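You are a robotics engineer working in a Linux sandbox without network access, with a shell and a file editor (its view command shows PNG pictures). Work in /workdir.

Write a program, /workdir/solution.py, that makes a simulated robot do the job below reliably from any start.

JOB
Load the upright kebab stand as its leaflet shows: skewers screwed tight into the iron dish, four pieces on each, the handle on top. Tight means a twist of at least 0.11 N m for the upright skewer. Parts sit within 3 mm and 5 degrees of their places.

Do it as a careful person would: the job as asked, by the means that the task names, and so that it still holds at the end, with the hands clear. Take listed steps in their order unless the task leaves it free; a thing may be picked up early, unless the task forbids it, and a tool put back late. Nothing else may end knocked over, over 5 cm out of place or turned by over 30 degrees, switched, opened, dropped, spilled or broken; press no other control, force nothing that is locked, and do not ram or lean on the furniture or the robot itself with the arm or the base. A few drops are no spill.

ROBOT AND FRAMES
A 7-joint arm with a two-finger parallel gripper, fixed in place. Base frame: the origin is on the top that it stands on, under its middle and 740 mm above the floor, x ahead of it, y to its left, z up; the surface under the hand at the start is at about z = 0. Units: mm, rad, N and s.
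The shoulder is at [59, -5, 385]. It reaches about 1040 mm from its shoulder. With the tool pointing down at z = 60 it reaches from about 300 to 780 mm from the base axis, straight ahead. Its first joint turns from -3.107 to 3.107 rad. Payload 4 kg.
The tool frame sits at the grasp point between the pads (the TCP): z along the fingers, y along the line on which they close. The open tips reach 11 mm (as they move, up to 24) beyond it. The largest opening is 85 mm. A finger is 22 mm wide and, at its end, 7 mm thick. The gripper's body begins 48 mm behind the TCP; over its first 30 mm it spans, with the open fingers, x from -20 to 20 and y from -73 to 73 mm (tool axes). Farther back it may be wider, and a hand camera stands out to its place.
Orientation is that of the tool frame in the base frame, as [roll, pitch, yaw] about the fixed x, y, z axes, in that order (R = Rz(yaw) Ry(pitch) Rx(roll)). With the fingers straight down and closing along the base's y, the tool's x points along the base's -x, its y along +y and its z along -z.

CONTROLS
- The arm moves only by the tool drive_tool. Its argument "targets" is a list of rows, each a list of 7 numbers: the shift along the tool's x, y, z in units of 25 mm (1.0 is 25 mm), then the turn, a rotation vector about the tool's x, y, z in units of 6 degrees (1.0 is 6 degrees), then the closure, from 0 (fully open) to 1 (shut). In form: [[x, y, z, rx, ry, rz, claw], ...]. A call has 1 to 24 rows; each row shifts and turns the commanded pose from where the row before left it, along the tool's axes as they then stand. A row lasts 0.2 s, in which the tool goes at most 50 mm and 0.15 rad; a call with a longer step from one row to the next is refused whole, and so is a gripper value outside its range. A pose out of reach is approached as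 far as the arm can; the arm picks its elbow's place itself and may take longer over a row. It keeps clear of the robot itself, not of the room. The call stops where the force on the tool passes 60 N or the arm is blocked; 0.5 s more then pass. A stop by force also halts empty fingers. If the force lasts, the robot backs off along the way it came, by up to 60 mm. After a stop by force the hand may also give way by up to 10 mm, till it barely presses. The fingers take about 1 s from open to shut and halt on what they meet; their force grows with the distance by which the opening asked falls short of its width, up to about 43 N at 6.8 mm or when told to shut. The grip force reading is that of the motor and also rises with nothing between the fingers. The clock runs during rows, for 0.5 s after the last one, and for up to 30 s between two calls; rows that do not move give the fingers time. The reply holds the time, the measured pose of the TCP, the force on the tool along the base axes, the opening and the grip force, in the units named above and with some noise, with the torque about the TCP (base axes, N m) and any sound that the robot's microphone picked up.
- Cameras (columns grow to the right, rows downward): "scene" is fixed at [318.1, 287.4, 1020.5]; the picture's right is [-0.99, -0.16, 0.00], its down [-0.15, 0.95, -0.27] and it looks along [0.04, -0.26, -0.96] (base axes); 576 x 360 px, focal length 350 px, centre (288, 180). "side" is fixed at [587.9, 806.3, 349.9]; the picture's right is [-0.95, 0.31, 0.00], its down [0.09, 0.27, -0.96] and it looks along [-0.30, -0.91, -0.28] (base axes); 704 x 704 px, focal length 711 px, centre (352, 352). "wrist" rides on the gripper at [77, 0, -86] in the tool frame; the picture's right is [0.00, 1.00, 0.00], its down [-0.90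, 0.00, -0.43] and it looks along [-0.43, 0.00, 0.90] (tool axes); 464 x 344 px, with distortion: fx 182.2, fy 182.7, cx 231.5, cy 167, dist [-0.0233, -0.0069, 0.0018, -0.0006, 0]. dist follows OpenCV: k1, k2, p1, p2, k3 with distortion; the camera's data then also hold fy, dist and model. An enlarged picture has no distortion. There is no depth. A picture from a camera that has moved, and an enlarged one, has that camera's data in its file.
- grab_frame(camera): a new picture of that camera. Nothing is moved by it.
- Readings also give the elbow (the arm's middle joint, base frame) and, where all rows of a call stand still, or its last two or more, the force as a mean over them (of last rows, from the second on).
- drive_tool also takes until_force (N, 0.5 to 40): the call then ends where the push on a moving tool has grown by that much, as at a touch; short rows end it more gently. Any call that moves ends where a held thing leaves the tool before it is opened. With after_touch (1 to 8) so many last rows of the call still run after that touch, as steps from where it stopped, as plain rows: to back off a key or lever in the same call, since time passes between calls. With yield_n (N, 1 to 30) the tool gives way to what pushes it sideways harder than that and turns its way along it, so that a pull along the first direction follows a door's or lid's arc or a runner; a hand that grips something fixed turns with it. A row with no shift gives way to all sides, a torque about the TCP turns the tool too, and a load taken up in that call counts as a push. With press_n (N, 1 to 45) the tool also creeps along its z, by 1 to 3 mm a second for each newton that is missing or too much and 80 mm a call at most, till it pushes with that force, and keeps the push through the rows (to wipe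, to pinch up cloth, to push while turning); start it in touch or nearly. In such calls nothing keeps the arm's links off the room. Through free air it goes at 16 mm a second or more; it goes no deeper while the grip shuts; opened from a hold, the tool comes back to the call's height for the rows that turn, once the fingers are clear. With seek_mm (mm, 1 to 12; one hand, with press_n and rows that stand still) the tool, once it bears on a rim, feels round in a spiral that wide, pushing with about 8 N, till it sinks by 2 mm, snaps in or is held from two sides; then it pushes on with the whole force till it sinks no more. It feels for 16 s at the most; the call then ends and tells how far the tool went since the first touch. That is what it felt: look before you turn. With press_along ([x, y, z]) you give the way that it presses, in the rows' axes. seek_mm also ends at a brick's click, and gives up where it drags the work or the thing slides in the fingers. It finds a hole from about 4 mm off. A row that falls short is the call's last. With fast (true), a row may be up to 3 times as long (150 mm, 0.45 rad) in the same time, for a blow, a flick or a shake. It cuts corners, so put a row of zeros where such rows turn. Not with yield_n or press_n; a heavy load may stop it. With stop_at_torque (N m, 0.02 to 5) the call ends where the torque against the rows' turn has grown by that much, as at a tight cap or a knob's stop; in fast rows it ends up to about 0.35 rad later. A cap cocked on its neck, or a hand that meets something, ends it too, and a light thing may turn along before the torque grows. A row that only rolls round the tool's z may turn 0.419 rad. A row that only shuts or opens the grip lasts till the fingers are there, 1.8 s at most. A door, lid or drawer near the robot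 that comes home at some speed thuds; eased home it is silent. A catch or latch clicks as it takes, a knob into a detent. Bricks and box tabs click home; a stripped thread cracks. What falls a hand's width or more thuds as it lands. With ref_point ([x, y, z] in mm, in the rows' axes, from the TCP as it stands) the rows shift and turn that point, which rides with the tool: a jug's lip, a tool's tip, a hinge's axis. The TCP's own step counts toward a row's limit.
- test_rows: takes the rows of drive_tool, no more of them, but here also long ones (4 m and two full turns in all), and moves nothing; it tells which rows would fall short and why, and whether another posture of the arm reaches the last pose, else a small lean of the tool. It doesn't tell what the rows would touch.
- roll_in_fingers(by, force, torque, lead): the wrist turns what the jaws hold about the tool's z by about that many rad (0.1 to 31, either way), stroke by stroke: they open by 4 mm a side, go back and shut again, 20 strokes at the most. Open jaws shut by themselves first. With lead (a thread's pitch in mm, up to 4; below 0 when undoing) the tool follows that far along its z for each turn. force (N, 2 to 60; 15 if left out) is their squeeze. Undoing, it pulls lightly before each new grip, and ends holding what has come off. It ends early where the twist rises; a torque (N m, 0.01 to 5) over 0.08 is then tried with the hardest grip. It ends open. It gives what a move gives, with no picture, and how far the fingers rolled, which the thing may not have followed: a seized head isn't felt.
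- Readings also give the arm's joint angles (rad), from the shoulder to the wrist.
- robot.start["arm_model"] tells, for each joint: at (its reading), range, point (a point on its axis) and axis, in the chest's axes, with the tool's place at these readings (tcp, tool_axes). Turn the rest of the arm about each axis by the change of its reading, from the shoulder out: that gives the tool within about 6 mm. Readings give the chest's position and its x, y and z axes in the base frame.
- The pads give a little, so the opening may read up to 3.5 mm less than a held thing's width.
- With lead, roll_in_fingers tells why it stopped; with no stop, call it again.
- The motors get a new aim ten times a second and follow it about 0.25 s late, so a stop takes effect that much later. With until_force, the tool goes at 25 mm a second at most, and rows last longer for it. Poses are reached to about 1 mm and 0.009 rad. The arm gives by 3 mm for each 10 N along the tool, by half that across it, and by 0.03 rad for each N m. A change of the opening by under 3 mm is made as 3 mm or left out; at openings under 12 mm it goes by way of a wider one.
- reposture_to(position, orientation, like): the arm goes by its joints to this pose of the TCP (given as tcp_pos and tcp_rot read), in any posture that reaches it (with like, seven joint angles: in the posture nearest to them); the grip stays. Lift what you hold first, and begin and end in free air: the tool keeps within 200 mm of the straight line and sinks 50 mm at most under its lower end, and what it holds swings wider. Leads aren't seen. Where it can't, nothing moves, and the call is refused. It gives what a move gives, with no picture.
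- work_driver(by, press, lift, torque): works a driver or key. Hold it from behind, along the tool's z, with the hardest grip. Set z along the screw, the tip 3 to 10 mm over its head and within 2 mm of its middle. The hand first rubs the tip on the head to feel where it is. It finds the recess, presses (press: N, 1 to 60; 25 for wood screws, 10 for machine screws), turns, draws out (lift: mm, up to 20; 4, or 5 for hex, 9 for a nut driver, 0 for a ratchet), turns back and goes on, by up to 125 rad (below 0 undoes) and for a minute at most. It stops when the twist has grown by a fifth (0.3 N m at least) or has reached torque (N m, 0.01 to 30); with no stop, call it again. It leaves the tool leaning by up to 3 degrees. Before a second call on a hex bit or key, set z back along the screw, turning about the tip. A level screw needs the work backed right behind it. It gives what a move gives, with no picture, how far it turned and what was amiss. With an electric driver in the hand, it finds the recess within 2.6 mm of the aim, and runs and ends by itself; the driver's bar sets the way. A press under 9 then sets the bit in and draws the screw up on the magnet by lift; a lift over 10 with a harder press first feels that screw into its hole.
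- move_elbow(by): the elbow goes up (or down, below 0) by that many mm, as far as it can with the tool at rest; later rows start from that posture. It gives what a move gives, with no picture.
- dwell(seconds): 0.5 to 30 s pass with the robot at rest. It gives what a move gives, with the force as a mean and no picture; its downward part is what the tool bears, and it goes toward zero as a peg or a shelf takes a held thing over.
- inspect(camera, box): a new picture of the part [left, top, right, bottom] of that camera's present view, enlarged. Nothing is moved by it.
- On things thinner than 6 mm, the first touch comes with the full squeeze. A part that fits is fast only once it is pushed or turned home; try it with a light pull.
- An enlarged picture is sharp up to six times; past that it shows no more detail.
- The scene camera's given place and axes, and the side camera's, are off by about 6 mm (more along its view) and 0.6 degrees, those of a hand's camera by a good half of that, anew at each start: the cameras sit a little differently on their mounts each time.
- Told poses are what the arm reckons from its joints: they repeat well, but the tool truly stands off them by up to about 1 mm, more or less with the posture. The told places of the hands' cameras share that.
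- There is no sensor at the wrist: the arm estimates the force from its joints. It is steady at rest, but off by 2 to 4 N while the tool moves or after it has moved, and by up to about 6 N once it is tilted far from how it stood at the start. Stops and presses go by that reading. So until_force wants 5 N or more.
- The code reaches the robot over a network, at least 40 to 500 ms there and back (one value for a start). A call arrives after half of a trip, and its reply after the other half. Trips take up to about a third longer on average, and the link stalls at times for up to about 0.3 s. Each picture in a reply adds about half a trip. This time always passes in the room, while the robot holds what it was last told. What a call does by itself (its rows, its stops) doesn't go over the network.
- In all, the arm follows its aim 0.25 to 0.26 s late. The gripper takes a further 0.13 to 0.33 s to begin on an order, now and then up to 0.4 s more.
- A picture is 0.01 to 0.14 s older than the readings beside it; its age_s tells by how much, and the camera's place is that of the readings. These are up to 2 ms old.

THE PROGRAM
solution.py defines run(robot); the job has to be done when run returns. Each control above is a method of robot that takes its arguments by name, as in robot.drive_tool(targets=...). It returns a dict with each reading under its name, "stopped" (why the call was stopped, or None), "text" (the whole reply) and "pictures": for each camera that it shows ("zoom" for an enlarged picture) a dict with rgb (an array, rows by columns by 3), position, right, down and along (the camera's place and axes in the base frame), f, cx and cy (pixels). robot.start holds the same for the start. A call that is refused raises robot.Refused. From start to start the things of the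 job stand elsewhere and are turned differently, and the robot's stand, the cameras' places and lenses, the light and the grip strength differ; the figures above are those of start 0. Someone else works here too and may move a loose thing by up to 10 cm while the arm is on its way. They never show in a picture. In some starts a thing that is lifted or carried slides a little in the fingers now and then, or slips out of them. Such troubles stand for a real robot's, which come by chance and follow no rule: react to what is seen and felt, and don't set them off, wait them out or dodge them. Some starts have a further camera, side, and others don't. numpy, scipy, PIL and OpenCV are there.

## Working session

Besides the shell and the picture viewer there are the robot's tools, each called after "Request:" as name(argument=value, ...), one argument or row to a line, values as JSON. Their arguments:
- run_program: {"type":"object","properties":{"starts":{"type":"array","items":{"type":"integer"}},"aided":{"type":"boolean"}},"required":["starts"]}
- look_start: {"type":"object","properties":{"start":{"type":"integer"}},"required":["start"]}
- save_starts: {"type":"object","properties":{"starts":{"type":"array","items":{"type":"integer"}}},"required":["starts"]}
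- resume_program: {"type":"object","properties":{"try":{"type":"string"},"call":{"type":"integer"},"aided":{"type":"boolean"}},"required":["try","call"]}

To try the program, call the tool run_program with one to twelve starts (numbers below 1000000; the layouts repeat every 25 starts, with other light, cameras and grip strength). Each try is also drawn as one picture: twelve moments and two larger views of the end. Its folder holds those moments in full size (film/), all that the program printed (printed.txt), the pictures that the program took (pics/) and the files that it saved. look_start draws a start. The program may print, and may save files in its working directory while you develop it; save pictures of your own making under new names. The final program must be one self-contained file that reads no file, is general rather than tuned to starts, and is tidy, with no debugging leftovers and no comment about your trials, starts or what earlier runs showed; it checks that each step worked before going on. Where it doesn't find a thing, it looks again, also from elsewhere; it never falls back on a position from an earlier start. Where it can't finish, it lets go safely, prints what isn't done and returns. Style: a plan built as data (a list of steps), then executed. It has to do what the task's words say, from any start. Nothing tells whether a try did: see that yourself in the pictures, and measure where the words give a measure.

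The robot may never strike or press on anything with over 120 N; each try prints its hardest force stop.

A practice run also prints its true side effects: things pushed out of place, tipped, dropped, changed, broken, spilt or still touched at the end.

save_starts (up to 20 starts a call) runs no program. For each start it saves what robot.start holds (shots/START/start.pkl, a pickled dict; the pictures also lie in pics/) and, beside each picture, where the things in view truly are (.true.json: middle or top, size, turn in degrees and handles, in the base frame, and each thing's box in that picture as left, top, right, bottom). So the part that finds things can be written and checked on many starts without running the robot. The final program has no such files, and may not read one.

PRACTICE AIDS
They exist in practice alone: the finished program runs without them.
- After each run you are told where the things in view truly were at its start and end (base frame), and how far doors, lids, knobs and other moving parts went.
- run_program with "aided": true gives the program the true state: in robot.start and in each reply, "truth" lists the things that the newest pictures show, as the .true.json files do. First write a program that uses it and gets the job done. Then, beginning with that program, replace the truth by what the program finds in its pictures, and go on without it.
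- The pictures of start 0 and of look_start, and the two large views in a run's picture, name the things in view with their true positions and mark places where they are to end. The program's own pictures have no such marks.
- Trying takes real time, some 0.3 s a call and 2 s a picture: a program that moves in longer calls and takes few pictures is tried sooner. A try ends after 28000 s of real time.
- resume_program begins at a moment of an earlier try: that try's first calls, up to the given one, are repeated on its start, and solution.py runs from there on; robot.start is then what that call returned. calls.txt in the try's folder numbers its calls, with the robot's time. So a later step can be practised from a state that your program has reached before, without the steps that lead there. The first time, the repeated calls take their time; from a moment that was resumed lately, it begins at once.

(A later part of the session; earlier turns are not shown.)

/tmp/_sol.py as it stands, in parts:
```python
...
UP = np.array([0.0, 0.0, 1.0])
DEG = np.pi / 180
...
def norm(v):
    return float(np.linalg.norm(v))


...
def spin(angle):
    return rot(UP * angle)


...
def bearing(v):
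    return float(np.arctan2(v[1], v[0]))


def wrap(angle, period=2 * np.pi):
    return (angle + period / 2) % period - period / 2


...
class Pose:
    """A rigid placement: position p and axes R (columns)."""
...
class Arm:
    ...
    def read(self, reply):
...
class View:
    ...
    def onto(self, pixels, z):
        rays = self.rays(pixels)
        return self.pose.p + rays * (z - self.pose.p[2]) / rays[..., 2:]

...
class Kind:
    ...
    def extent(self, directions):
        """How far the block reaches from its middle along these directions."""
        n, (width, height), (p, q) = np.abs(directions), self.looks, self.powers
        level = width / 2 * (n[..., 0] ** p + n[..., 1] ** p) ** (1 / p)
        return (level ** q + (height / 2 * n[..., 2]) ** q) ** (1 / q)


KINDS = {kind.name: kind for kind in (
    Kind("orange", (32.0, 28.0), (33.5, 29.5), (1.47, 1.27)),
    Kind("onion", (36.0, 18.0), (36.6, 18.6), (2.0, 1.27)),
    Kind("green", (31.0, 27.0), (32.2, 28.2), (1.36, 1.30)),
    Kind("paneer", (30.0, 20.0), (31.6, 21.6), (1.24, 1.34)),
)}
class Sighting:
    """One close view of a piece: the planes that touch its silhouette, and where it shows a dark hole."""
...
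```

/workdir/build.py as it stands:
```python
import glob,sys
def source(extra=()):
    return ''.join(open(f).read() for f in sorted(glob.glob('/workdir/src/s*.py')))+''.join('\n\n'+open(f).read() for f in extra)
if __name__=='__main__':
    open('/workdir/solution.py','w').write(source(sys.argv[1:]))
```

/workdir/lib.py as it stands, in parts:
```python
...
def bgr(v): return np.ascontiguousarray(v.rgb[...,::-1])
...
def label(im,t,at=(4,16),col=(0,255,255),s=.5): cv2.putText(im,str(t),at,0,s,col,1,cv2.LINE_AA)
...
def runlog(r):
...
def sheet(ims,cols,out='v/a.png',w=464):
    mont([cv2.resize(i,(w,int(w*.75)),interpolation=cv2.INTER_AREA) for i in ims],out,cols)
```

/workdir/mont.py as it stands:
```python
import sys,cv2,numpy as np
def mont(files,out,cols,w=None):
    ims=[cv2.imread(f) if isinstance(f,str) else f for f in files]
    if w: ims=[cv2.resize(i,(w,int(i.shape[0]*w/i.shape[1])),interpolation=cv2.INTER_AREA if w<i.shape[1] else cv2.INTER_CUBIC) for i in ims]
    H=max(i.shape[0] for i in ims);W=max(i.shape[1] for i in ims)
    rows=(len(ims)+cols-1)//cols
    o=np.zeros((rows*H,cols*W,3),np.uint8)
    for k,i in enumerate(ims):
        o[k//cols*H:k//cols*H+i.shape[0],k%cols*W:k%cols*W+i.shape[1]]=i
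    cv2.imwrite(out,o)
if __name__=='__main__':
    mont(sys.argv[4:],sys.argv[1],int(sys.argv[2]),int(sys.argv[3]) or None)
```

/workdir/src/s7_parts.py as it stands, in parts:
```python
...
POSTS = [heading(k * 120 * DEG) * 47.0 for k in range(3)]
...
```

Request:
run_program(
  starts=[403,405,407,409,414,415,417,418,419,420,423,424],
)

```text
start 403: the program ran to its end; ended at 1878 s after 859 calls; force stops 0; side effects: none; picture: runs/025_start403/film.png
truly, at the start (base frame, mm): iron drip dish middle [325.0, 232.0, 14.0], turned -87.0 degrees; orange tikka cube middle [141.0, 477.0, 14.0], turned -116.0 degrees; orange tikka cube middle [490.0, 570.0, 14.0], turned 77.0 degrees; orange tikka cube middle [112.0, 560.0, 14.0], turned 77.0 degrees; onion chunk middle [156.0, 340.0, 9.0], turned -111.0 degrees; onion chunk middle [279.0, 597.0, 14.0], turned -2.0 degrees; onion chunk middle [281.0, 472.0, 21.0], turned -174.0 degrees; green tikka cube middle [176.0, 570.0, 26.0], turned 41.0 degrees; green tikka cube middle [337.0, 522.0, 26.0], turned 116.0 degrees; green tikka cube middle [357.0, 600.0, 16.0], turned -84.0 degrees; paneer cube middle [212.0, 407.0, 22.0], turned -41.0 degrees; paneer cube middle [418.0, 607.0, 10.0], turned 128.0 degrees; paneer cube middle [293.0, 381.0, 22.0], turned -29.0 degrees; three-armed handle middle [346.0, -85.0, 16.0], turned 24.0 degrees; upright skewer middle [222.0, 32.0, 80.0], turned -77.0 degrees; upright skewer middle [290.0, 47.0, 80.0], turned -77.0 degrees
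truly, at the end (base frame, mm): iron drip dish middle [325.0, 229.0, 14.0], turned -95.0 degrees; orange tikka cube middle [297.0, 190.0, 48.0], turned 51.0 degrees; orange tikka cube middle [306.0, 271.0, 48.0], turned 113.0 degrees; orange tikka cube middle [372.0, 224.0, 48.0], turned -7.0 degrees; onion chunk middle [305.0, 272.0, 71.0], turned 86.0 degrees; onion chunk middle [372.0, 225.0, 71.0], turned -24.0 degrees; onion chunk middle [297.0, 191.0, 71.0], turned 74.0 degrees; green tikka cube middle [372.0, 225.0, 94.0], turned -6.0 degrees; green tikka cube middle [298.0, 190.0, 94.0], turned 53.0 degrees; green tikka cube middle [304.0, 272.0, 94.0], turned 114.0 degrees; paneer cube middle [306.0, 272.0, 117.0], turned 114.0 degrees; paneer cube middle [371.0, 224.0, 117.0], turned 83.0 degrees; paneer cube middle [297.0, 191.0, 117.0], turned -126.0 degrees; three-armed handle middle [337.0, 228.0, 148.0], turned -95.0 degrees; upright skewer middle [371.0, 224.0, 84.0], turned -79.0 degrees; upright skewer middle [305.0, 271.0, 84.0], turned 37.0 degrees
thread the onion piece on skewer 1: the part has slipped out of the fingers
thread the onion piece on skewer 1: the part has slipped out of the fingers
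thread the paneer piece on skewer 2: the paneer piece has shifted in the fingers
The kebab stand is loaded.
real 1316 cpu 49

start 405: the program ran to its end; ended at 1392 s after 796 calls; force stops 0; side effects: none; picture: runs/025_start405/film.png
truly, at the start (base frame, mm): iron drip dish middle [220.0, -212.0, 14.0], turned -172.0 degrees; orange tikka cube middle [471.0, -245.0, 26.0], turned -173.0 degrees; orange tikka cube middle [393.0, -68.0, 14.0], turned -107.0 degrees; orange tikka cube middle [339.0, -362.0, 14.0], turned 30.0 degrees; onion chunk middle [358.0, -200.0, 15.0], turned -117.0 degrees; onion chunk middle [472.0, -100.0, 15.0], turned 51.0 degrees; onion chunk middle [534.0, -70.0, 9.0], turned -73.0 degrees; green tikka cube middle [356.0, -137.0, 17.0], turned 178.0 degrees; green tikka cube middle [302.0, -55.0, 14.0], turned 122.0 degrees; green tikka cube middle [530.0, -408.0, 14.0], turned -152.0 degrees; paneer cube middle [373.0, -267.0, 22.0], turned 63.0 degrees; paneer cube middle [604.0, -140.0, 10.0], turned -79.0 degrees; paneer cube middle [245.0, -392.0, 10.0], turned 67.0 degrees; three-armed handle middle [-69.0, -298.0, 16.0], turned -77.0 degrees; upright skewer middle [65.0, -175.0, 80.0], turned -180.0 degrees; upright skewer middle [65.0, -245.0, 80.0], turned -180.0 degrees
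truly, at the end (base frame, mm): iron drip dish middle [225.0, -214.0, 14.0], turned 177.0 degrees; orange tikka cube middle [186.0, -188.0, 48.0], turned 150.0 degrees; orange tikka cube middle [222.0, -260.0, 48.0], turned 86.0 degrees; orange tikka cube middle [267.0, -192.0, 48.0], turned 26.0 degrees; onion chunk middle [186.0, -187.0, 71.0], turned -165.0 degrees; onion chunk middle [267.0, -193.0, 71.0], turned 81.0 degrees; onion chunk middle [222.0, -261.0, 71.0], turned -166.0 degrees; green tikka cube middle [186.0, -189.0, 94.0], turned 147.0 degrees; green tikka cube middle [223.0, -260.0, 94.0], turned -4.0 degrees; green tikka cube middle [267.0, -193.0, 94.0], turned -152.0 degrees; paneer cube middle [186.0, -188.0, 117.0], turned 57.0 degrees; paneer cube middle [267.0, -192.0, 117.0], turned -63.0 degrees; paneer cube middle [223.0, -261.0, 117.0], turned -93.0 degrees; three-armed handle middle [236.0, -208.0, 148.0], turned -63.0 degrees; upright skewer middle [223.0, -260.0, 84.0], turned 167.0 degrees; upright skewer middle [267.0, -192.0, 84.0], turned -154.0 degrees
The kebab stand is loaded.
real 1052 cpu 47

start 407: the program ran to its end; ended at 1332 s after 756 calls; force stops 0; side effects: none; picture: runs/025_start407/film.png
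truly, at the start (base frame, mm): iron drip dish middle [277.0, -258.0, 14.0], turned 168.0 degrees; orange tikka cube middle [612.0, -107.0, 14.0], turned 41.0 degrees; orange tikka cube middle [541.0, -209.0, 26.0], turned -173.0 degrees; orange tikka cube middle [555.0, -427.0, 26.0], turned 153.0 degrees; onion chunk middle [326.0, -111.0, 9.0], turned 166.0 degrees; onion chunk middle [323.0, -410.0, 9.0], turned 144.0 degrees; onion chunk middle [651.0, -250.0, 9.0], turned -12.0 degrees; green tikka cube middle [668.0, -407.0, 16.0], turned 89.0 degrees; green tikka cube middle [476.0, -134.0, 14.0], turned 83.0 degrees; green tikka cube middle [186.0, -452.0, 14.0], turned 163.0 degrees; paneer cube middle [658.0, -325.0, 10.0], turned -62.0 degrees; paneer cube middle [415.0, -114.0, 10.0], turned 135.0 degrees; paneer cube middle [655.0, -166.0, 10.0], turned -82.0 degrees; three-armed handle middle [5.0, -202.0, 16.0], turned 92.0 degrees; upright skewer middle [115.0, -225.0, 80.0], turned -180.0 degrees; upright skewer middle [115.0, -295.0, 80.0], turned -180.0 degrees
truly, at the end (base frame, mm): iron drip dish middle [281.0, -256.0, 14.0], turned 155.0 degrees; orange tikka cube middle [261.0, -298.0, 48.0], turned -28.0 degrees; orange tikka cube middle [254.0, -217.0, 48.0], turned 26.0 degrees; orange tikka cube middle [327.0, -253.0, 48.0], turned 99.0 degrees; onion chunk middle [328.0, -252.0, 71.0], turned 177.0 degrees; onion chunk middle [260.0, -298.0, 71.0], turned 28.0 degrees; onion chunk middle [254.0, -218.0, 71.0], turned -166.0 degrees; green tikka cube middle [254.0, -218.0, 94.0], turned 126.0 degrees; green tikka cube middle [260.0, -298.0, 94.0], turned -115.0 degrees; green tikka cube middle [327.0, -252.0, 94.0], turned 96.0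 degrees; paneer cube middle [253.0, -218.0, 117.0], turned 124.0 degrees; paneer cube middle [261.0, -298.0, 117.0], turned 64.0 degrees; paneer cube middle [327.0, -252.0, 117.0], turned -85.0 degrees; three-armed handle middle [274.0, -246.0, 148.0], turned 34.0 degrees; upright skewer middle [260.0, -299.0, 84.0], turned 67.0 degrees; upright skewer middle [327.0, -252.0, 84.0], turned -176.0 degrees
thread the onion piece on skewer 2: the part has slipped out of the fingers
The kebab stand is loaded.
real 989 cpu 42

start 409: the program ran to its end; ended at 1307 s after 772 calls; force stops 0; side effects: none; picture: runs/025_start409/film.png
truly, at the start (base frame, mm): iron drip dish middle [271.0, -242.0, 14.0], turned 180.0 degrees; orange tikka cube middle [542.0, -151.0, 26.0], turned -56.0 degrees; orange tikka cube middle [571.0, -73.0, 14.0], turned -102.0 degrees; orange tikka cube middle [393.0, -291.0, 16.0], turned -89.0 degrees; onion chunk middle [644.0, -94.0, 9.0], turned 159.0 degrees; onion chunk middle [445.0, -401.0, 9.0], turned 95.0 degrees; onion chunk middle [517.0, -295.0, 21.0], turned -16.0 degrees; green tikka cube middle [577.0, -211.0, 26.0], turned -96.0 degrees; green tikka cube middle [349.0, -94.0, 14.0], turned -90.0 degrees; green tikka cube middle [672.0, -303.0, 16.0], turned 98.0 degrees; paneer cube middle [656.0, -182.0, 10.0], turned 35.0 degrees; paneer cube middle [515.0, -425.0, 10.0], turned -141.0 degrees; paneer cube middle [382.0, -378.0, 10.0], turned 11.0 degrees; three-armed handle middle [-72.0, -309.0, 16.0], turned -56.0 degrees; upright skewer middle [85.0, -165.0, 80.0], turned -169.0 degrees; upright skewer middle [98.0, -234.0, 80.0], turned -169.0 degrees
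truly, at the end (base frame, mm): iron drip dish middle [271.0, -245.0, 14.0], turned 170.0 degrees; orange tikka cube middle [235.0, -214.0, 48.0], turned 55.0 degrees; orange tikka cube middle [264.0, -291.0, 48.0], turned 89.0 degrees; orange tikka cube middle [315.0, -229.0, 48.0], turned 19.0 degrees; onion chunk middle [315.0, -228.0, 71.0], turned -173.0 degrees; onion chunk middle [264.0, -292.0, 71.0], turned -1.0 degrees; onion chunk middle [235.0, -215.0, 71.0], turned -143.0 degrees; green tikka cube middle [235.0, -215.0, 94.0], turned -39.0 degrees; green tikka cube middle [264.0, -292.0, 94.0], turned 170.0 degrees; green tikka cube middle [315.0, -228.0, 94.0], turned 22.0 degrees; paneer cube middle [236.0, -215.0, 117.0], turned -128.0 degrees; paneer cube middle [316.0, -229.0, 117.0], turned -160.0 degrees; paneer cube middle [263.0, -291.0, 117.0], turned -106.0 degrees; three-armed handle middle [282.0, -240.0, 148.0], turned -70.0 degrees; upright skewer middle [264.0, -291.0, 84.0], turned 150.0 degrees; upright skewer middle [316.0, -228.0, 84.0], turned -149.0 degrees
The kebab stand is loaded.
real 1011 cpu 46

start 414: the program ran to its end; ended at 1286 s after 757 calls; force stops 0; side effects: none; picture: runs/025_start414/film.png
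truly, at the start (base frame, mm): iron drip dish middle [225.0, -281.0, 14.0], turned 165.0 degrees; orange tikka cube middle [640.0, -426.0, 14.0], turned 142.0 degrees; orange tikka cube middle [511.0, -341.0, 26.0], turned 138.0 degrees; orange tikka cube middle [409.0, -449.0, 17.0], turned -113.0 degrees; onion chunk middle [607.0, -262.0, 9.0], turned 129.0 degrees; onion chunk middle [328.0, -131.0, 9.0], turned -57.0 degrees; onion chunk middle [370.0, -266.0, 21.0], turned -13.0 degrees; green tikka cube middle [435.0, -104.0, 14.0], turned 176.0 degrees; green tikka cube middle [430.0, -263.0, 26.0], turned -42.0 degrees; green tikka cube middle [541.0, -479.0, 14.0], turned 103.0 degrees; paneer cube middle [355.0, -207.0, 14.0], turned -175.0 degrees; paneer cube middle [600.0, -140.0, 10.0], turned 38.0 degrees; paneer cube middle [508.0, -119.0, 10.0], turned 115.0 degrees; three-armed handle middle [-123.0, -390.0, 16.0], turned 26.0 degrees; upright skewer middle [23.0, -199.0, 80.0], turned 174.0 degrees; upright skewer middle [16.0, -269.0, 80.0], turned 174.0 degrees
truly, at the end (base frame, mm): iron drip dish middle [223.0, -282.0, 14.0], turned 158.0 degrees; orange tikka cube middle [205.0, -325.0, 48.0], turned 68.0 degrees; orange tikka cube middle [194.0, -245.0, 48.0], turned -143.0 degrees; orange tikka cube middle [270.0, -276.0, 48.0], turned -172.0 degrees; onion chunk middle [193.0, -244.0, 71.0], turned -16.0 degrees; onion chunk middle [270.0, -276.0, 71.0], turned -59.0 degrees; onion chunk middle [205.0, -325.0, 71.0], turned -129.0 degrees; green tikka cube middle [205.0, -325.0, 94.0], turned 67.0 degrees; green tikka cube middle [194.0, -245.0, 94.0], turned 127.0 degrees; green tikka cube middle [269.0, -276.0, 94.0], turned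 97.0 degrees; paneer cube middle [194.0, -245.0, 117.0], turned -52.0 degrees; paneer cube middle [204.0, -325.0, 117.0], turned -112.0 degrees; paneer cube middle [269.0, -275.0, 117.0], turned 98.0 degrees; three-armed handle middle [235.0, -280.0, 148.0], turned -83.0 degrees; upright skewer middle [205.0, -325.0, 84.0], turned 143.0 degrees; upright skewer middle [269.0, -275.0, 84.0], turned -170.0 degrees
thread the green piece on skewer 1: the green piece has shifted in the fingers
The kebab stand is loaded.
real 1007 cpu 46

start 415: the program ran to its end; ended at 1348 s after 784 calls; force stops 0; side effects: none; picture: runs/025_start415/film.png
truly, at the start (base frame, mm): iron drip dish middle [304.0, -88.0, 14.0], turned -135.0 degrees; orange tikka cube middle [356.0, 177.0, 14.0], turned -15.0 degrees; orange tikka cube middle [370.0, 28.0, 16.0], turned 142.0 degrees; orange tikka cube middle [720.0, 47.0, 14.0], turned 15.0 degrees; onion chunk middle [595.0, 189.0, 9.0], turned -144.0 degrees; onion chunk middle [595.0, 35.0, 21.0], turned 127.0 degrees; onion chunk middle [464.0, -122.0, 9.0], turned 54.0 degrees; green tikka cube middle [550.0, 248.0, 16.0], turned 125.0 degrees; green tikka cube middle [278.0, 74.0, 14.0], turned -122.0 degrees; green tikka cube middle [653.0, -19.0, 14.0], turned -134.0 degrees; paneer cube middle [561.0, -64.0, 14.0], turned 132.0 degrees; paneer cube middle [468.0, 274.0, 10.0], turned -85.0 degrees; paneer cube middle [375.0, -201.0, 10.0], turned 118.0 degrees; three-armed handle middle [100.0, -366.0, 16.0], turned -74.0 degrees; upright skewer middle [107.0, -191.0, 80.0], turned -114.0 degrees; upright skewer middle [171.0, -220.0, 80.0], turned -114.0 degrees
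truly, at the end (base frame, mm): iron drip dish middle [303.0, -89.0, 14.0], turned -138.0 degrees; orange tikka cube middle [318.0, -44.0, 48.0], turned -18.0 degrees; orange tikka cube middle [257.0, -98.0, 48.0], turned -167.0 degrees; orange tikka cube middle [335.0, -124.0, 48.0], turned -49.0 degrees; onion chunk middle [319.0, -44.0, 71.0], turned -67.0 degrees; onion chunk middle [257.0, -99.0, 71.0], turned 129.0 degrees; onion chunk middle [335.0, -124.0, 71.0], turned 15.0 degrees; green tikka cube middle [257.0, -99.0, 94.0], turned -168.0 degrees; green tikka cube middle [334.0, -124.0, 94.0], turned 132.0 degrees; green tikka cube middle [317.0, -44.0, 94.0], turned -108.0 degrees; paneer cube middle [257.0, -98.0, 117.0], turned -168.0 degrees; paneer cube middle [318.0, -45.0, 117.0], turned 72.0 degrees; paneer cube middle [334.0, -125.0, 117.0], turned 32.0 degrees; three-armed handle middle [307.0, -78.0, 148.0], turned -18.0 degrees; upright skewer middle [335.0, -124.0, 84.0], turned -99.0 degrees; upright skewer middle [318.0, -44.0, 84.0], turned -41.0 degrees
thread the orange piece on skewer 1: no clear way for the hand
The kebab stand is loaded.
real 1040 cpu 49

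start 417: the program ran to its end; ended at 1464 s after 741 calls; force stops 0; side effects: none; picture: runs/025_start417/film.png
truly, at the start (base frame, mm): iron drip dish middle [181.0, -280.0, 14.0], turned 173.0 degrees; orange tikka cube middle [456.0, -183.0, 26.0], turned -69.0 degrees; orange tikka cube middle [371.0, -187.0, 26.0], turned 145.0 degrees; orange tikka cube middle [499.0, -112.0, 14.0], turned 93.0 degrees; onion chunk middle [305.0, -138.0, 9.0], turned -153.0 degrees; onion chunk middle [394.0, -113.0, 9.0], turned 160.0 degrees; onion chunk middle [541.0, -451.0, 9.0], turned 3.0 degrees; green tikka cube middle [562.0, -189.0, 14.0], turned 84.0 degrees; green tikka cube middle [215.0, -415.0, 14.0], turned 59.0 degrees; green tikka cube middle [299.0, -423.0, 14.0], turned -12.0 degrees; paneer cube middle [552.0, -356.0, 13.0], turned -125.0 degrees; paneer cube middle [369.0, -423.0, 22.0], turned 36.0 degrees; paneer cube middle [551.0, -265.0, 10.0], turned -73.0 degrees; three-armed handle middle [-76.0, -492.0, 16.0], turned 79.0 degrees; upright skewer middle [18.0, -177.0, 80.0], turned 174.0 degrees; upright skewer middle [10.0, -247.0, 80.0], turned 174.0 degrees
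truly, at the end (base frame, mm): iron drip dish middle [180.0, -281.0, 14.0], turned 167.0 degrees; orange tikka cube middle [146.0, -249.0, 48.0], turned 47.0 degrees; orange tikka cube middle [226.0, -267.0, 48.0], turned 107.0 degrees; orange tikka cube middle [170.0, -327.0, 48.0], turned -13.0 degrees; onion chunk middle [171.0, -327.0, 71.0], turned 100.0 degrees; onion chunk middle [146.0, -248.0, 71.0], turned 25.0 degrees; onion chunk middle [226.0, -268.0, 71.0], turned 18.0 degrees; green tikka cube middle [146.0, -249.0, 94.0], turned 137.0 degrees; green tikka cube middle [170.0, -327.0, 94.0], turned -104.0 degrees; green tikka cube middle [225.0, -266.0, 94.0], turned -73.0 degrees; paneer cube middle [170.0, -327.0, 117.0], turned 78.0 degrees; paneer cube middle [225.0, -267.0, 117.0], turned 18.0 degrees; paneer cube middle [146.0, -249.0, 117.0], turned 138.0 degrees; three-armed handle middle [172.0, -273.0, 148.0], turned 47.0 degrees; upright skewer middle [170.0, -327.0, 84.0], turned 153.0 degrees; upright skewer middle [225.0, -267.0, 84.0], turned -166.0 degrees
The kebab stand is loaded.
real 1048 cpu 44

start 418: the program ran to its end; ended at 1313 s after 752 calls; force stops 0; side effects: none; picture: runs/025_start418/film.png
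truly, at the start (base frame, mm): iron drip dish middle [397.0, 19.0, 14.0], turned -132.0 degrees; orange tikka cube middle [478.0, 168.0, 26.0], turned -74.0 degrees; orange tikka cube middle [757.0, 164.0, 17.0], turned -173.0 degrees; orange tikka cube middle [465.0, -109.0, 14.0], turned 178.0 degrees; onion chunk middle [530.0, 91.0, 21.0], turned 23.0 degrees; onion chunk middle [613.0, 139.0, 21.0], turned -81.0 degrees; onion chunk middle [383.0, 247.0, 9.0], turned -37.0 degrees; green tikka cube middle [524.0, 361.0, 14.0], turned -34.0 degrees; green tikka cube middle [725.0, 90.0, 14.0], turned -179.0 degrees; green tikka cube middle [606.0, 6.0, 26.0], turned -29.0 degrees; paneer cube middle [557.0, 233.0, 22.0], turned -96.0 degrees; paneer cube middle [591.0, 346.0, 10.0], turned -25.0 degrees; paneer cube middle [495.0, 301.0, 10.0], turned 175.0 degrees; three-armed handle middle [71.0, -199.0, 16.0], turned 35.0 degrees; upright skewer middle [233.0, -102.0, 80.0], turned -155.0 degrees; upright skewer middle [262.0, -165.0, 80.0], turned -155.0 degrees
truly, at the end (base frame, mm): iron drip dish middle [401.0, 16.0, 14.0], turned -144.0 degrees; orange tikka cube middle [355.0, 11.0, 48.0], turned -174.0 degrees; orange tikka cube middle [420.0, 59.0, 48.0], turned -115.0 degrees; orange tikka cube middle [429.0, -21.0, 48.0], turned 127.0 degrees; onion chunk middle [420.0, 59.0, 71.0], turned 84.0 degrees; onion chunk middle [355.0, 12.0, 71.0], turned -154.0 degrees; onion chunk middle [429.0, -22.0, 71.0], turned -90.0 degrees; green tikka cube middle [429.0, -22.0, 94.0], turned -144.0 degrees; green tikka cube middle [355.0, 11.0, 94.0], turned 5.0 degrees; green tikka cube middle [421.0, 59.0, 94.0], turned -24.0 degrees; paneer cube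 middle [355.0, 11.0, 117.0], turned 7.0 degrees; paneer cube middle [429.0, -22.0, 117.0], turned -143.0 degrees; paneer cube middle [420.0, 59.0, 117.0], turned 68.0 degrees; three-armed handle middle [390.0, 15.0, 148.0], turned 96.0 degrees; upright skewer middle [429.0, -22.0, 84.0], turned 153.0 degrees; upright skewer middle [420.0, 59.0, 84.0], turned -88.0 degrees
The kebab stand is loaded.
real 1044 cpu 48

start 419: the program ran to its end; ended at 1333 s after 768 calls; force stops 0; side effects: none; picture: runs/025_start419/film.png
truly, at the start (base frame, mm): iron drip dish middle [285.0, -167.0, 14.0], turned 178.0 degrees; orange tikka cube middle [438.0, -21.0, 14.0], turned 21.0 degrees; orange tikka cube middle [521.0, -351.0, 14.0], turned 164.0 degrees; orange tikka cube middle [318.0, -311.0, 14.0], turned -116.0 degrees; onion chunk middle [650.0, -377.0, 9.0], turned -149.0 degrees; onion chunk middle [439.0, -206.0, 21.0], turned -167.0 degrees; onion chunk middle [350.0, -11.0, 9.0], turned 9.0 degrees; green tikka cube middle [605.0, -243.0, 26.0], turned 97.0 degrees; green tikka cube middle [554.0, -275.0, 26.0], turned 63.0 degrees; green tikka cube middle [655.0, -155.0, 14.0], turned -30.0 degrees; paneer cube middle [403.0, -119.0, 14.0], turned 17.0 degrees; paneer cube middle [517.0, -195.0, 22.0], turned -43.0 degrees; paneer cube middle [440.0, -316.0, 22.0], turned 174.0 degrees; three-armed handle middle [-34.0, -282.0, 16.0], turned 121.0 degrees; upright skewer middle [85.0, -185.0, 80.0], turned -177.0 degrees; upright skewer middle [89.0, -254.0, 80.0], turned -177.0 degrees
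truly, at the end (base frame, mm): iron drip dish middle [284.0, -169.0, 14.0], turned 175.0 degrees; orange tikka cube middle [327.0, -148.0, 48.0], turned 23.0 degrees; orange tikka cube middle [246.0, -142.0, 48.0], turned -126.0 degrees; orange tikka cube middle [280.0, -216.0, 48.0], turned 176.0 degrees; onion chunk middle [327.0, -150.0, 71.0], turned -122.0 degrees; onion chunk middle [245.0, -142.0, 71.0], turned 162.0 degrees; onion chunk middle [280.0, -216.0, 71.0], turned -84.0 degrees; green tikka cube middle [280.0, -216.0, 94.0], turned -6.0 degrees; green tikka cube middle [326.0, -149.0, 94.0], turned 24.0 degrees; green tikka cube middle [246.0, -142.0, 94.0], turned -35.0 degrees; paneer cube middle [327.0, -150.0, 117.0], turned 25.0 degrees; paneer cube middle [245.0, -142.0, 117.0], turned -35.0 degrees; paneer cube middle [281.0, -216.0, 117.0], turned 86.0 degrees; three-armed handle middle [275.0, -162.0, 148.0], turned 55.0 degrees; upright skewer middle [280.0, -216.0, 84.0], turned 168.0 degrees; upright skewer middle [327.0, -149.0, 84.0], turned -143.0 degrees
The kebab stand is loaded.
real 1005 cpu 48

start 420: the program ran to its end; ended at 1266 s after 726 calls; force stops 0; side effects: none; picture: runs/025_start420/film.png
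truly, at the start (base frame, mm): iron drip dish middle [293.0, -238.0, 14.0], turned 11.0 degrees; orange tikka cube middle [662.0, -342.0, 16.0], turned -93.0 degrees; orange tikka cube middle [509.0, -293.0, 26.0], turned -137.0 degrees; orange tikka cube middle [584.0, -121.0, 14.0], turned 49.0 degrees; onion chunk middle [563.0, -182.0, 21.0], turned -62.0 degrees; onion chunk middle [614.0, -486.0, 9.0], turned 126.0 degrees; onion chunk middle [507.0, -367.0, 21.0], turned -66.0 degrees; green tikka cube middle [445.0, -452.0, 14.0], turned 123.0 degrees; green tikka cube middle [213.0, -434.0, 14.0], turned -103.0 degrees; green tikka cube middle [470.0, -183.0, 26.0], turned -173.0 degrees; paneer cube middle [510.0, -457.0, 10.0], turned 178.0 degrees; paneer cube middle [364.0, -411.0, 10.0], turned 90.0 degrees; paneer cube middle [656.0, -256.0, 10.0], turned -168.0 degrees; three-armed handle middle [-41.0, -267.0, 16.0], turned 5.0 degrees; upright skewer middle [77.0, -188.0, 80.0], turned -172.0 degrees; upright skewer middle [86.0, -257.0, 80.0], turned -172.0 degrees
truly, at the end (base frame, mm): iron drip dish middle [291.0, -232.0, 14.0], turned 1.0 degrees; orange tikka cube middle [251.0, -256.0, 48.0], turned -151.0 degrees; orange tikka cube middle [291.0, -185.0, 48.0], turned -90.0 degrees; orange tikka cube middle [332.0, -256.0, 48.0], turned -30.0 degrees; onion chunk middle [250.0, -256.0, 71.0], turned 144.0 degrees; onion chunk middle [332.0, -255.0, 71.0], turned 112.0 degrees; onion chunk middle [292.0, -185.0, 71.0], turned 17.0 degrees; green tikka cube middle [251.0, -257.0, 94.0], turned 29.0 degrees; green tikka cube middle [332.0, -256.0, 94.0], turned -119.0 degrees; green tikka cube middle [291.0, -185.0, 94.0], turned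 -90.0 degrees; paneer cube middle [251.0, -257.0, 117.0], turned 31.0 degrees; paneer cube middle [332.0, -255.0, 117.0], turned 60.0 degrees; paneer cube middle [290.0, -185.0, 117.0], turned -90.0 degrees; three-armed handle middle [291.0, -220.0, 148.0], turned 1.0 degrees; upright skewer middle [332.0, -255.0, 84.0], turned 159.0 degrees; upright skewer middle [251.0, -256.0, 84.0], turned 140.0 degrees
The kebab stand is loaded.
real 989 cpu 44

start 423: the program ran to its end; ended at 1547 s after 790 calls; force stops 0; side effects: none; picture: runs/025_start423/film.png
truly, at the start (base frame, mm): iron drip dish middle [228.0, -246.0, 14.0], turned 170.0 degrees; orange tikka cube middle [440.0, -190.0, 26.0], turned -152.0 degrees; orange tikka cube middle [561.0, -162.0, 26.0], turned 97.0 degrees; orange tikka cube middle [561.0, -372.0, 26.0], turned -46.0 degrees; onion chunk middle [606.0, -239.0, 9.0], turned -51.0 degrees; onion chunk middle [463.0, -81.0, 9.0], turned 131.0 degrees; onion chunk middle [215.0, -389.0, 9.0], turned 52.0 degrees; green tikka cube middle [330.0, -107.0, 14.0], turned 118.0 degrees; green tikka cube middle [504.0, -186.0, 26.0], turned 115.0 degrees; green tikka cube middle [356.0, -393.0, 16.0], turned 137.0 degrees; paneer cube middle [349.0, -170.0, 14.0], turned -88.0 degrees; paneer cube middle [416.0, -326.0, 22.0], turned 108.0 degrees; paneer cube middle [403.0, -263.0, 22.0], turned -88.0 degrees; three-armed handle middle [-158.0, -404.0, 16.0], turned 67.0 degrees; upright skewer middle [14.0, -176.0, 80.0], turned -167.0 degrees; upright skewer middle [30.0, -244.0, 80.0], turned -167.0 degrees
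truly, at the end (base frame, mm): iron drip dish middle [227.0, -244.0, 14.0], turned 170.0 degrees; orange tikka cube middle [272.0, -228.0, 48.0], turned -156.0 degrees; orange tikka cube middle [219.0, -291.0, 48.0], turned -11.0 degrees; orange tikka cube middle [191.0, -214.0, 48.0], turned 49.0 degrees; onion chunk middle [272.0, -228.0, 71.0], turned -38.0 degrees; onion chunk middle [191.0, -214.0, 71.0], turned 10.0 degrees; onion chunk middle [219.0, -290.0, 71.0], turned -52.0 degrees; green tikka cube middle [219.0, -290.0, 94.0], turned -8.0 degrees; green tikka cube middle [191.0, -214.0, 94.0], turned -130.0 degrees; green tikka cube middle [272.0, -228.0, 94.0], turned 109.0 degrees; paneer cube middle [191.0, -214.0, 117.0], turned 140.0 degrees; paneer cube middle [219.0, -291.0, 117.0], turned -9.0 degrees; paneer cube middle [272.0, -228.0, 117.0], turned -69.0 degrees; three-armed handle middle [218.0, -236.0, 148.0], turned 50.0 degrees; upright skewer middle [219.0, -291.0, 84.0], turned -167.0 degrees; upright skewer middle [271.0, -228.0, 84.0], turned -146.0 degrees
thread the onion piece on skewer 1: the onion piece has shifted in the fingers
The kebab stand is loaded.
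real 1126 cpu 47

start 424: the program ran to its end; ended at 1300 s after 743 calls; force stops 0; side effects: none; picture: runs/025_start424/film.png
truly, at the start (base frame, mm): iron drip dish middle [276.0, -214.0, 14.0], turned -178.0 degrees; orange tikka cube middle [571.0, -420.0, 14.0], turned 60.0 degrees; orange tikka cube middle [374.0, -396.0, 14.0], turned 163.0 degrees; orange tikka cube middle [513.0, -410.0, 16.0], turned -1.0 degrees; onion chunk middle [653.0, -110.0, 9.0], turned 156.0 degrees; onion chunk middle [438.0, -195.0, 21.0], turned 156.0 degrees; onion chunk middle [467.0, -74.0, 9.0], turned 21.0 degrees; green tikka cube middle [298.0, -359.0, 14.0], turned -86.0 degrees; green tikka cube middle [581.0, -86.0, 14.0], turned 176.0 degrees; green tikka cube middle [517.0, -324.0, 26.0], turned 151.0 degrees; paneer cube middle [401.0, -278.0, 10.0], turned -3.0 degrees; paneer cube middle [353.0, -82.0, 10.0], turned 161.0 degrees; paneer cube middle [527.0, -266.0, 22.0], turned 140.0 degrees; three-armed handle middle [-14.0, -280.0, 16.0], turned -53.0 degrees; upright skewer middle [115.0, -179.0, 80.0], turned -177.0 degrees; upright skewer middle [118.0, -248.0, 80.0], turned -177.0 degrees
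truly, at the end (base frame, mm): iron drip dish middle [280.0, -216.0, 14.0], turned 171.0 degrees; orange tikka cube middle [272.0, -262.0, 48.0], turned -11.0 degrees; orange tikka cube middle [244.0, -187.0, 48.0], turned -38.0 degrees; orange tikka cube middle [325.0, -200.0, 48.0], turned -65.0 degrees; onion chunk middle [273.0, -263.0, 71.0], turned 62.0 degrees; onion chunk middle [243.0, -187.0, 71.0], turned 32.0 degrees; onion chunk middle [324.0, -199.0, 71.0], turned 42.0 degrees; green tikka cube middle [324.0, -199.0, 94.0], turned -70.0 degrees; green tikka cube middle [244.0, -186.0, 94.0], turned 50.0 degrees; green tikka cube middle [273.0, -263.0, 94.0], turned 79.0 degrees; paneer cube middle [324.0, -199.0, 117.0], turned -70.0 degrees; paneer cube middle [273.0, -262.0, 117.0], turned 80.0 degrees; paneer cube middle [243.0, -186.0, 117.0], turned -129.0 degrees; three-armed handle middle [292.0, -212.0, 148.0], turned -69.0 degrees; upright skewer middle [273.0, -263.0, 84.0], turned 162.0 degrees; upright skewer middle [324.0, -199.0, 84.0], turned -157.0 degrees
The kebab stand is loaded.
real 1003 cpu 44
```

```bash
cd /workdir && cp solution.py keep_025.py; ls runs/025_start403 runs/025_start403/film | head -40; head -c 600 runs/025_start403/printed.txt
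```

```text
runs/025_start403:
calls.txt
film
film.png
log.pkl
log.txt
pics
printed.txt
solution.py

runs/025_start403/film:
00_0s.png
01_35s.png
02_92s.png
03_169s.png
04_275s.png
05_435s.png
06_637s.png
07_787s.png
08_976s.png
09_1269s.png
10_1565s.png
11_1878s.png
thread the onion piece on skewer 1: the part has slipped out of the fingers
thread the onion piece on skewer 1: the part has slipped out of the fingers
thread the paneer piece on skewer 2: the paneer piece has shifted in the fingers
The kebab stand is loaded.
real 1316 cpu 49
```

```bash
cd /workdir && cat > t22.py <<'E'
import numpy as np,re
D={403:((325,229,-95),[(297,190,51),(306,271,113),(372,224,-7)],[(372,225,-6),(298,190,53),(304,272,114)],[(306,272,114),(371,224,83),(297,191,-126)]),
405:((225,-214,177),[(186,-188,150),(222,-260,86),(267,-192,26)],[(186,-189,147),(223,-260,-4),(267,-193,-152)],[(186,-188,57),(267,-192,-63),(223,-261,-93)]),
407:((281,-256,155),[(261,-298,-28),(254,-217,26),(327,-253,99)],[(254,-218,126),(260,-298,-115),(327,-252,96)],[(253,-218,124),(261,-298,64),(327,-252,-85)]),
409:((271,-245,170),[(235,-214,55),(264,-291,89),(315,-229,19)],[(235,-215,-39),(264,-292,170),(315,-228,22)],[(236,-215,-128),(316,-229,-160),(263,-291,-106)]),
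414:((223,-282,158),[(205,-325,68),(194,-245,-143),(270,-276,-172)],[(205,-325,67),(194,-245,127),(269,-276,97)],[(194,-245,-52),(204,-325,-112),(269,-275,98)]),
415:((303,-89,-138),[(318,-44,-18),(257,-98,-167),(335,-124,-49)],[(257,-99,-168),(334,-124,132),(317,-44,-108)],[(257,-98,-168),(318,-45,72),(334,-125,32)]),
417:((180,-281,167),[(146,-249,47),(226,-267,107),(170,-327,-13)],[(146,-249,137),(170,-327,-104),(225,-266,-73)],[(170,-327,78),(225,-267,18),(146,-249,138)]),
418:((401,16,-144),[(355,11,-174),(420,59,-115),(429,-21,127)],[(429,-22,-144),(355,11,5),(421,59,-24)],[(355,11,7),(429,-22,-143),(420,59,68)]),
419:((284,-169,175),[(327,-148,23),(246,-142,-126),(280,-216,176)],[(280,-216,-6),(326,-149,24),(246,-142,-35)],[(327,-150,25),(245,-142,-35),(281,-216,86)]),
420:((291,-232,1),[(251,-256,-151),(291,-185,-90),(332,-256,-30)],[(251,-257,29),(332,-256,-119),(291,-185,-90)],[(251,-257,31),(332,-255,60),(290,-185,-90)]),
423:((227,-244,170),[(272,-228,-156),(219,-291,-11),(191,-214,49)],[(219,-290,-8),(191,-214,-130),(272,-228,109)],[(191,-214,140),(219,-291,-9),(272,-228,-69)]),
424:((280,-216,171),[(272,-262,-11),(244,-187,-38),(325,-200,-65)],[(324,-199,-70),(244,-186,50),(273,-263,79)],[(324,-199,-70),(273,-262,80),(243,-186,-129)])}
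def errs(s):
    (x,y,yaw),*L=D[s]; out=[]
    for P in L:
        row=[]
        for px,py,a in P:
            b=np.degrees(np.arctan2(py-y,px-x)); k=round((b-yaw-90)/120); r=yaw+90+120*k
            row.append((round(b),(a-r+45)%90-45))
        out.append(sorted(row))
    return out
if __name__=='__main__':
  for s in D:
    t=open(f'runs/025_start{s}/log.txt').read()
    print(s,errs(s),[round(float(v)) for v in re.findall(r'release (\S+)',t)])
E
python t22.py; for s in 407 409 415; do echo == $s; grep -n "STEP thread the orange" -A14 runs/025_start$s/log.txt | grep -E "STEP|choose|take|release|TROUBLE|slip|thread " | cut -c1-130 | head -24; done
```

```text
403 [[(-126, -4), (-6, -2), (114, -2)], [(-125, -2), (-5, -1), (116, -1)], [(-126, -1), (-6, -2), (114, -1)]] [32, 43, 44, 15, 15, 17, 1, 1, 1, 1, 1, 2]
405 [[(-94, -1), (28, -1), (146, 3)], [(-92, -1), (27, 1), (147, 0)], [(-92, 0), (28, 0), (146, 0)]] [42, 44, 43, 13, 15, 15, 1, 1, 1, 1, 2, 1]
407 [[(-115, -3), (4, 4), (125, -9)], [(-117, 0), (5, 1), (125, 1)], [(-115, -1), (5, 0), (126, -1)]] [43, 44, 43, 15, 16, 16, 1, 1, 2, 2, 2, 2]
409 [[(-99, 9), (20, -1), (139, 5)], [(-98, 0), (21, 2), (140, 1)], [(-100, -6), (20, 0), (139, 2)]] [44, 43, 44, 16, 16, 15, 1, 1, 0, 2, 1, 2]
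414 [[(-113, 0), (7, 0), (128, -1)], [(-113, -1), (7, -1), (128, -1)], [(-114, 0), (9, 0), (128, 0)]] [44, 31, 43, 17, 15, 16, 1, 1, 1, 1, 1, 2]
415 [[(-169, 1), (-48, -1), (72, 0)], [(-168, 0), (-48, 0), (73, 0)], [(-169, 0), (-49, -10), (71, 0)]] [46, 44, 43, 30, 16, 15, 2, 0, 1, 1, 1, 1]
417 [[(-102, 0), (17, 0), (137, 0)], [(-102, -1), (18, 0), (137, 0)], [(-102, 1), (17, 1), (137, 1)]] [43, 44, 44, 16, 16, 15, 1, 1, 1, 2, 2, 1]
418 [[(-174, 0), (-53, 1), (66, -1)], [(-174, -1), (-54, 0), (65, 0)], [(-174, 1), (-54, 1), (66, 2)]] [44, 43, 44, 16, 15, 16, 1, 2, 2, 1, 1, 1]
419 [[(-95, 1), (26, -2), (145, -1)], [(-95, -1), (25, -1), (145, 0)], [(-94, 1), (24, 0), (145, 0)]] [40, 42, 43, 14, 16, 15, 2, 1, 1, 2, 2, 2]
420 [[(-149, -2), (-30, -1), (90, -1)], [(-148, -2), (-30, 0), (90, -1)], [(-148, 0), (-29, -1), (91, -1)]] [44, 44, 44, 16, 15, 16, 2, 2, 1, 1, 1, 0]
423 [[(-100, -1), (20, 4), (140, -1)], [(-100, 2), (20, -1), (140, 0)], [(-100, 1), (20, 1), (140, 0)]] [54, 43, 43, 38, 14, 14, 21, 2, 1, 2, 2, 2]
424 [[(-100, -2), (20, 4), (141, 1)], [(-98, -2), (21, -1), (140, -1)], [(-99, -1), (21, -1), (141, 0)]] [44, 43, 43, 16, 15, 17, 1, 0, 2, 1, 0, 2]
== 407
82:81 STEP thread the orange piece on skewer 1 585.80
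84-83 choose orange (1, 0, np.float64(44.0)) 
85-84 take orange 30.40 9.30 [0.62 0.69 0.04]
87-86 slip orange [0. 0. 0.] 0.95 
88-87 thread [0. 0. 0.] False 105.78 [-1.8  2.7 -0.7] 30.40
89-88 release 43.08
91:90 STEP thread the orange piece on skewer 2 641.20
93-92 choose orange (1, 0, np.float64(44.0)) 
94-93 take orange 30.40 8.60 [0.78 0.25 0.49]
96-95 slip orange [-0.25  0.    0.  ] 0.88 
98-97 thread [0. 0. 0.] False 105.89 [-0.6 -1.9 -2.7] 30.40
99-98 release 43.79
101:100 STEP thread the orange piece on skewer 3 694.80
103-102 choose orange (1, 0, np.float64(44.0)) 
104-103 take orange 30.80 8.00 [-0.51 -0.43 -0.16]
106-105 slip orange [ 1.75  0.   -0.  ] 0.91 
107-106 thread [0. 0. 0.] False 106.11 [-1.5  1.1 -0.9] 30.80
108-107 release 42.91
110-109 STEP thread the onion piece on skewer 1 745.30
112-111 choose onion (7, 0, np.float64(48.0)) 
113-112 take onion 34.80 9.20 [-0.44 -0.1  -0.5 ]
115-114 slip onion [0.   0.25 0.  ] 0.92 
== 409
92:91 STEP thread the orange piece on skewer 1 552.40
95-94 choose orange (3, 0, np.float64(44.0)) 
96-95 take orange 30.80 8.00 [-0.35  0.36  0.03]
98-97 slip orange [0. 0. 0.] 0.86 
99-98 thread [0. 0. 0.] False 106.51 [ 0.4 -0.2  1. ] 30.80
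100-99 release 43.61
102:101 STEP thread the orange piece on skewer 2 600.30
104-103 choose orange None 
105-104 choose orange (89, -54, np.float64(44.0)) 
106-105 take orange 30.80 7.40 [-0.06  0.46  0.05]
108-107 choose orange (9, 0, np.float64(44.0)) 
109-108 take orange 30.80 6.70 [-0.33  0.31 -0.88]
111-110 slip orange [0. 0. 0.] 0.94 
112-111 thread [0. 0. 0.] False 105.64 [-0.2 -1.   0.6] 30.80
113-112 release 42.94
115:114 STEP thread the orange piece on skewer 3 697.90
117-116 choose orange (2, 0, np.float64(44.0)) 
118-117 take orange 30.80 9.10 [-0.72  0.05  0.17]
120-119 slip orange [0.   0.25 0.  ] 0.83 
121-120 thread [0. 0. 0.] False 105.05 [ 1.5 -1.3  1.1] 30.80
122-121 release 44.35
124-123 STEP thread the onion piece on skewer 1 744.70
126-125 choose onion (4, 0, np.float64(48.0)) 
127-126 take onion 34.70 7.70 [0.25 0.46 0.38]
== 415
84:83 STEP thread the orange piece on skewer 1 607.00
86-85 choose orange None 
87-86 choose orange (62, -48, np.float64(44.0)) 
88-87 take orange 30.70 8.20 [0.24 0.07 0.69]
89-88 TROUBLE no clear way for the hand 
90:89 STEP thread the orange piece on skewer 1 659.50
92-91 choose orange (22, -12, np.float64(44.0)) 
93-92 take orange 30.70 7.50 [0.12 0.08 0.64]
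95-94 slip orange [0.24 0.   0.05] 0.92 
96-95 thread [0. 0. 0.] False 104.60 [-3.3  2.4 -0.6] 30.70
97-96 release 46.50
99:98 STEP thread the orange piece on skewer 2 707.70
101-100 choose orange (5, 0, np.float64(44.0)) 
102-101 take orange 30.70 6.90 [ 0.24  0.03 -0.11]
104-103 slip orange [0. 0. 0.] 0.94 
105-104 thread [0. 0. 0.] False 103.81 [-0.6  2.5 -0.1] 30.70
106-105 release 44.11
108:107 STEP thread the orange piece on skewer 3 753.20
110-109 choose orange (4, 0, np.float64(44.0)) 
111-110 take orange 30.70 6.50 [ 0.38  0.39 -0.36]
113-112 slip orange [ 0.   -0.25  0.  ] 0.91 
114-113 thread [0. 0. 0.] False 105.85 [0.2 1.1 0.8] 30.70
115-114 release 42.95
117-116 STEP thread the onion piece on skewer 1 798.50
```

```bash
cd /workdir && cat > t23.py <<'E'
from lib import *
import t22
def turn_of(kind, sightings, seat):
    normals = np.vstack([s.normals for s in sightings])
    turns = np.arange(-45, 45, 0.5) * DEG
    axes = np.array([seat.R @ spin(t) for t in turns])
    wanted = np.concatenate([s.normals @ (s.view.pose.p - seat.p) for s in sightings]) - kind.extent(normals @ axes)
    A = np.column_stack([normals[:, :2], np.ones(len(normals))])
    weights = np.ones_like(wanted)
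    for _ in range(4):
        weighted = weights[:, None] * A.T
        sol = np.linalg.solve(weighted @ A + np.eye(3)*.3, weighted @ wanted[..., None])[..., 0]
        misses = wanted - sol @ A.T
        weights = 1 / (1 + (misses/.5) ** 2)
    misfit = np.log1p((misses/.5) ** 2).mean(1)
    k = misfit.argmin()
    return turns[k], misfit[k], sol[k]
R=[]
for s in t22.D:
    L=runlog(f'025_start{s}'); dish=Pose(*L['world']['dish']); E=t22.errs(s)
    for e in L['log']:
        if e['tag']=='height' and e['values'][0]!='onion':
            name=e['values'][0]; v=e['views'][0]; z={'orange':48,'green':93.5,'paneer':117}[name]
            mid=v.onto(np.array(v.rgb.shape[1::-1])/2,z)
            at=min(POSTS,key=lambda a:norm((dish(a)-mid)[:2]))
            seat=dish@Pose(at+UP*z,spin(bearing(at)))
            b=bearing(seat.p-dish.p)/DEG
            true=min(E[['orange','green','paneer'].index(name)],key=lambda t:abs(wrap(t[0]-b,360)))[1]
            sg=Sighting(v,KINDS[name],seat.p,L['tones'])
            R.append((s,name,true,sg,seat))
pickle.dump([(s,n,t,sg.normals,sg.view.pose.p,seat.p,seat.R) for s,n,t,sg,seat in R],open('/tmp/turns.pkl','wb'))
for name in ('orange','green','paneer'):
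    out=[(s,t,*turn_of(KINDS[n],[sg],seat)[:2]) for s,n,t,sg,seat in R if n==name]
    print(name,' '.join(f'{t}/{a/DEG:.0f}' for s,t,a,m in out)); d=np.array([a/DEG-t for s,t,a,m in out]); print('  err',d.mean(),d.std(),'misfit',np.percentile([o[3] for o in out],[10,50,90,100]))
ims=[]
for s,n,t,sg,seat in R:
    if abs(t)>=6 or (s==420):
        im=bgr(sg.view); cv2.polylines(im,[sg.hull],True,(255,0,255),1); label(im,f'{s} {n} {t}',s=.8,at=(4,24)); ims.append(im)
sheet(ims[:12],4,w=340)
E
python t23.py
```

```text
orange -4/-8 -2/1 -2/-2 3/6 -1/-2 -1/-6 -9/-11 4/4 -3/3 5/5 -1/-1 9/4 -1/-2 0/0 0/0 1/-4 0/-4 -1/2 0/0 0/-2 0/4 0/-4 -1/-4 1/-2 -1/-6 -2/-2 1/-4 -1/-5 -2/0 -1/4 -1/-2 4/0 -1/4 1/6 4/7 -2/4
  err -0.2916666666666667 3.486830381752332 misfit [0.39 0.62 0.86 0.91]
green -2/2 -1/0 -1/2 0/1 1/-0 -1/-0 1/4 1/2 0/1 1/-0 2/4 0/-0 -1/-45 -1/-45 -1/-45 -1/0 -1/1 -1/1 0/1 0/-0 0/1 0/1 0/2 -1/2 -1/2 0/4 0/-1 0/0 -1/1 -1/2 -1/0 -2/0 0/4 0/0 -1/0 2/2 -1/1 -1/2 -2/-0
  err -2.141025641025641 12.152845355311314 misfit [nan nan nan nan]
paneer -1/-2 -1/-45 -1/-6 -1/-45 -1/0 -2/-0 0/-1 0/1 0/-1 -1/-1 0/0 -1/-0 2/0 0/6 -6/-4 0/2 0/-0 0/7 0/0 0/-0 -10/-8 1/0 1/2 1/0 1/1 2/1 1/2 0/0 0/-2 1/0 -1/-2 0/-0 -1/0 0/-3 1/-1 1/1 0/0 -1/0 -1/-1
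  err -2.2051282051282053 9.91484121232482 misfit [nan nan nan nan]/workdir/t23.py:15: RuntimeWarning: Mean of empty slice.
  misfit = np.log1p((misses/.5) ** 2).mean(1)
numpy/_core/_methods.py:136: RuntimeWarning: invalid value encountered in divide
  ret = um.true_divide(
```

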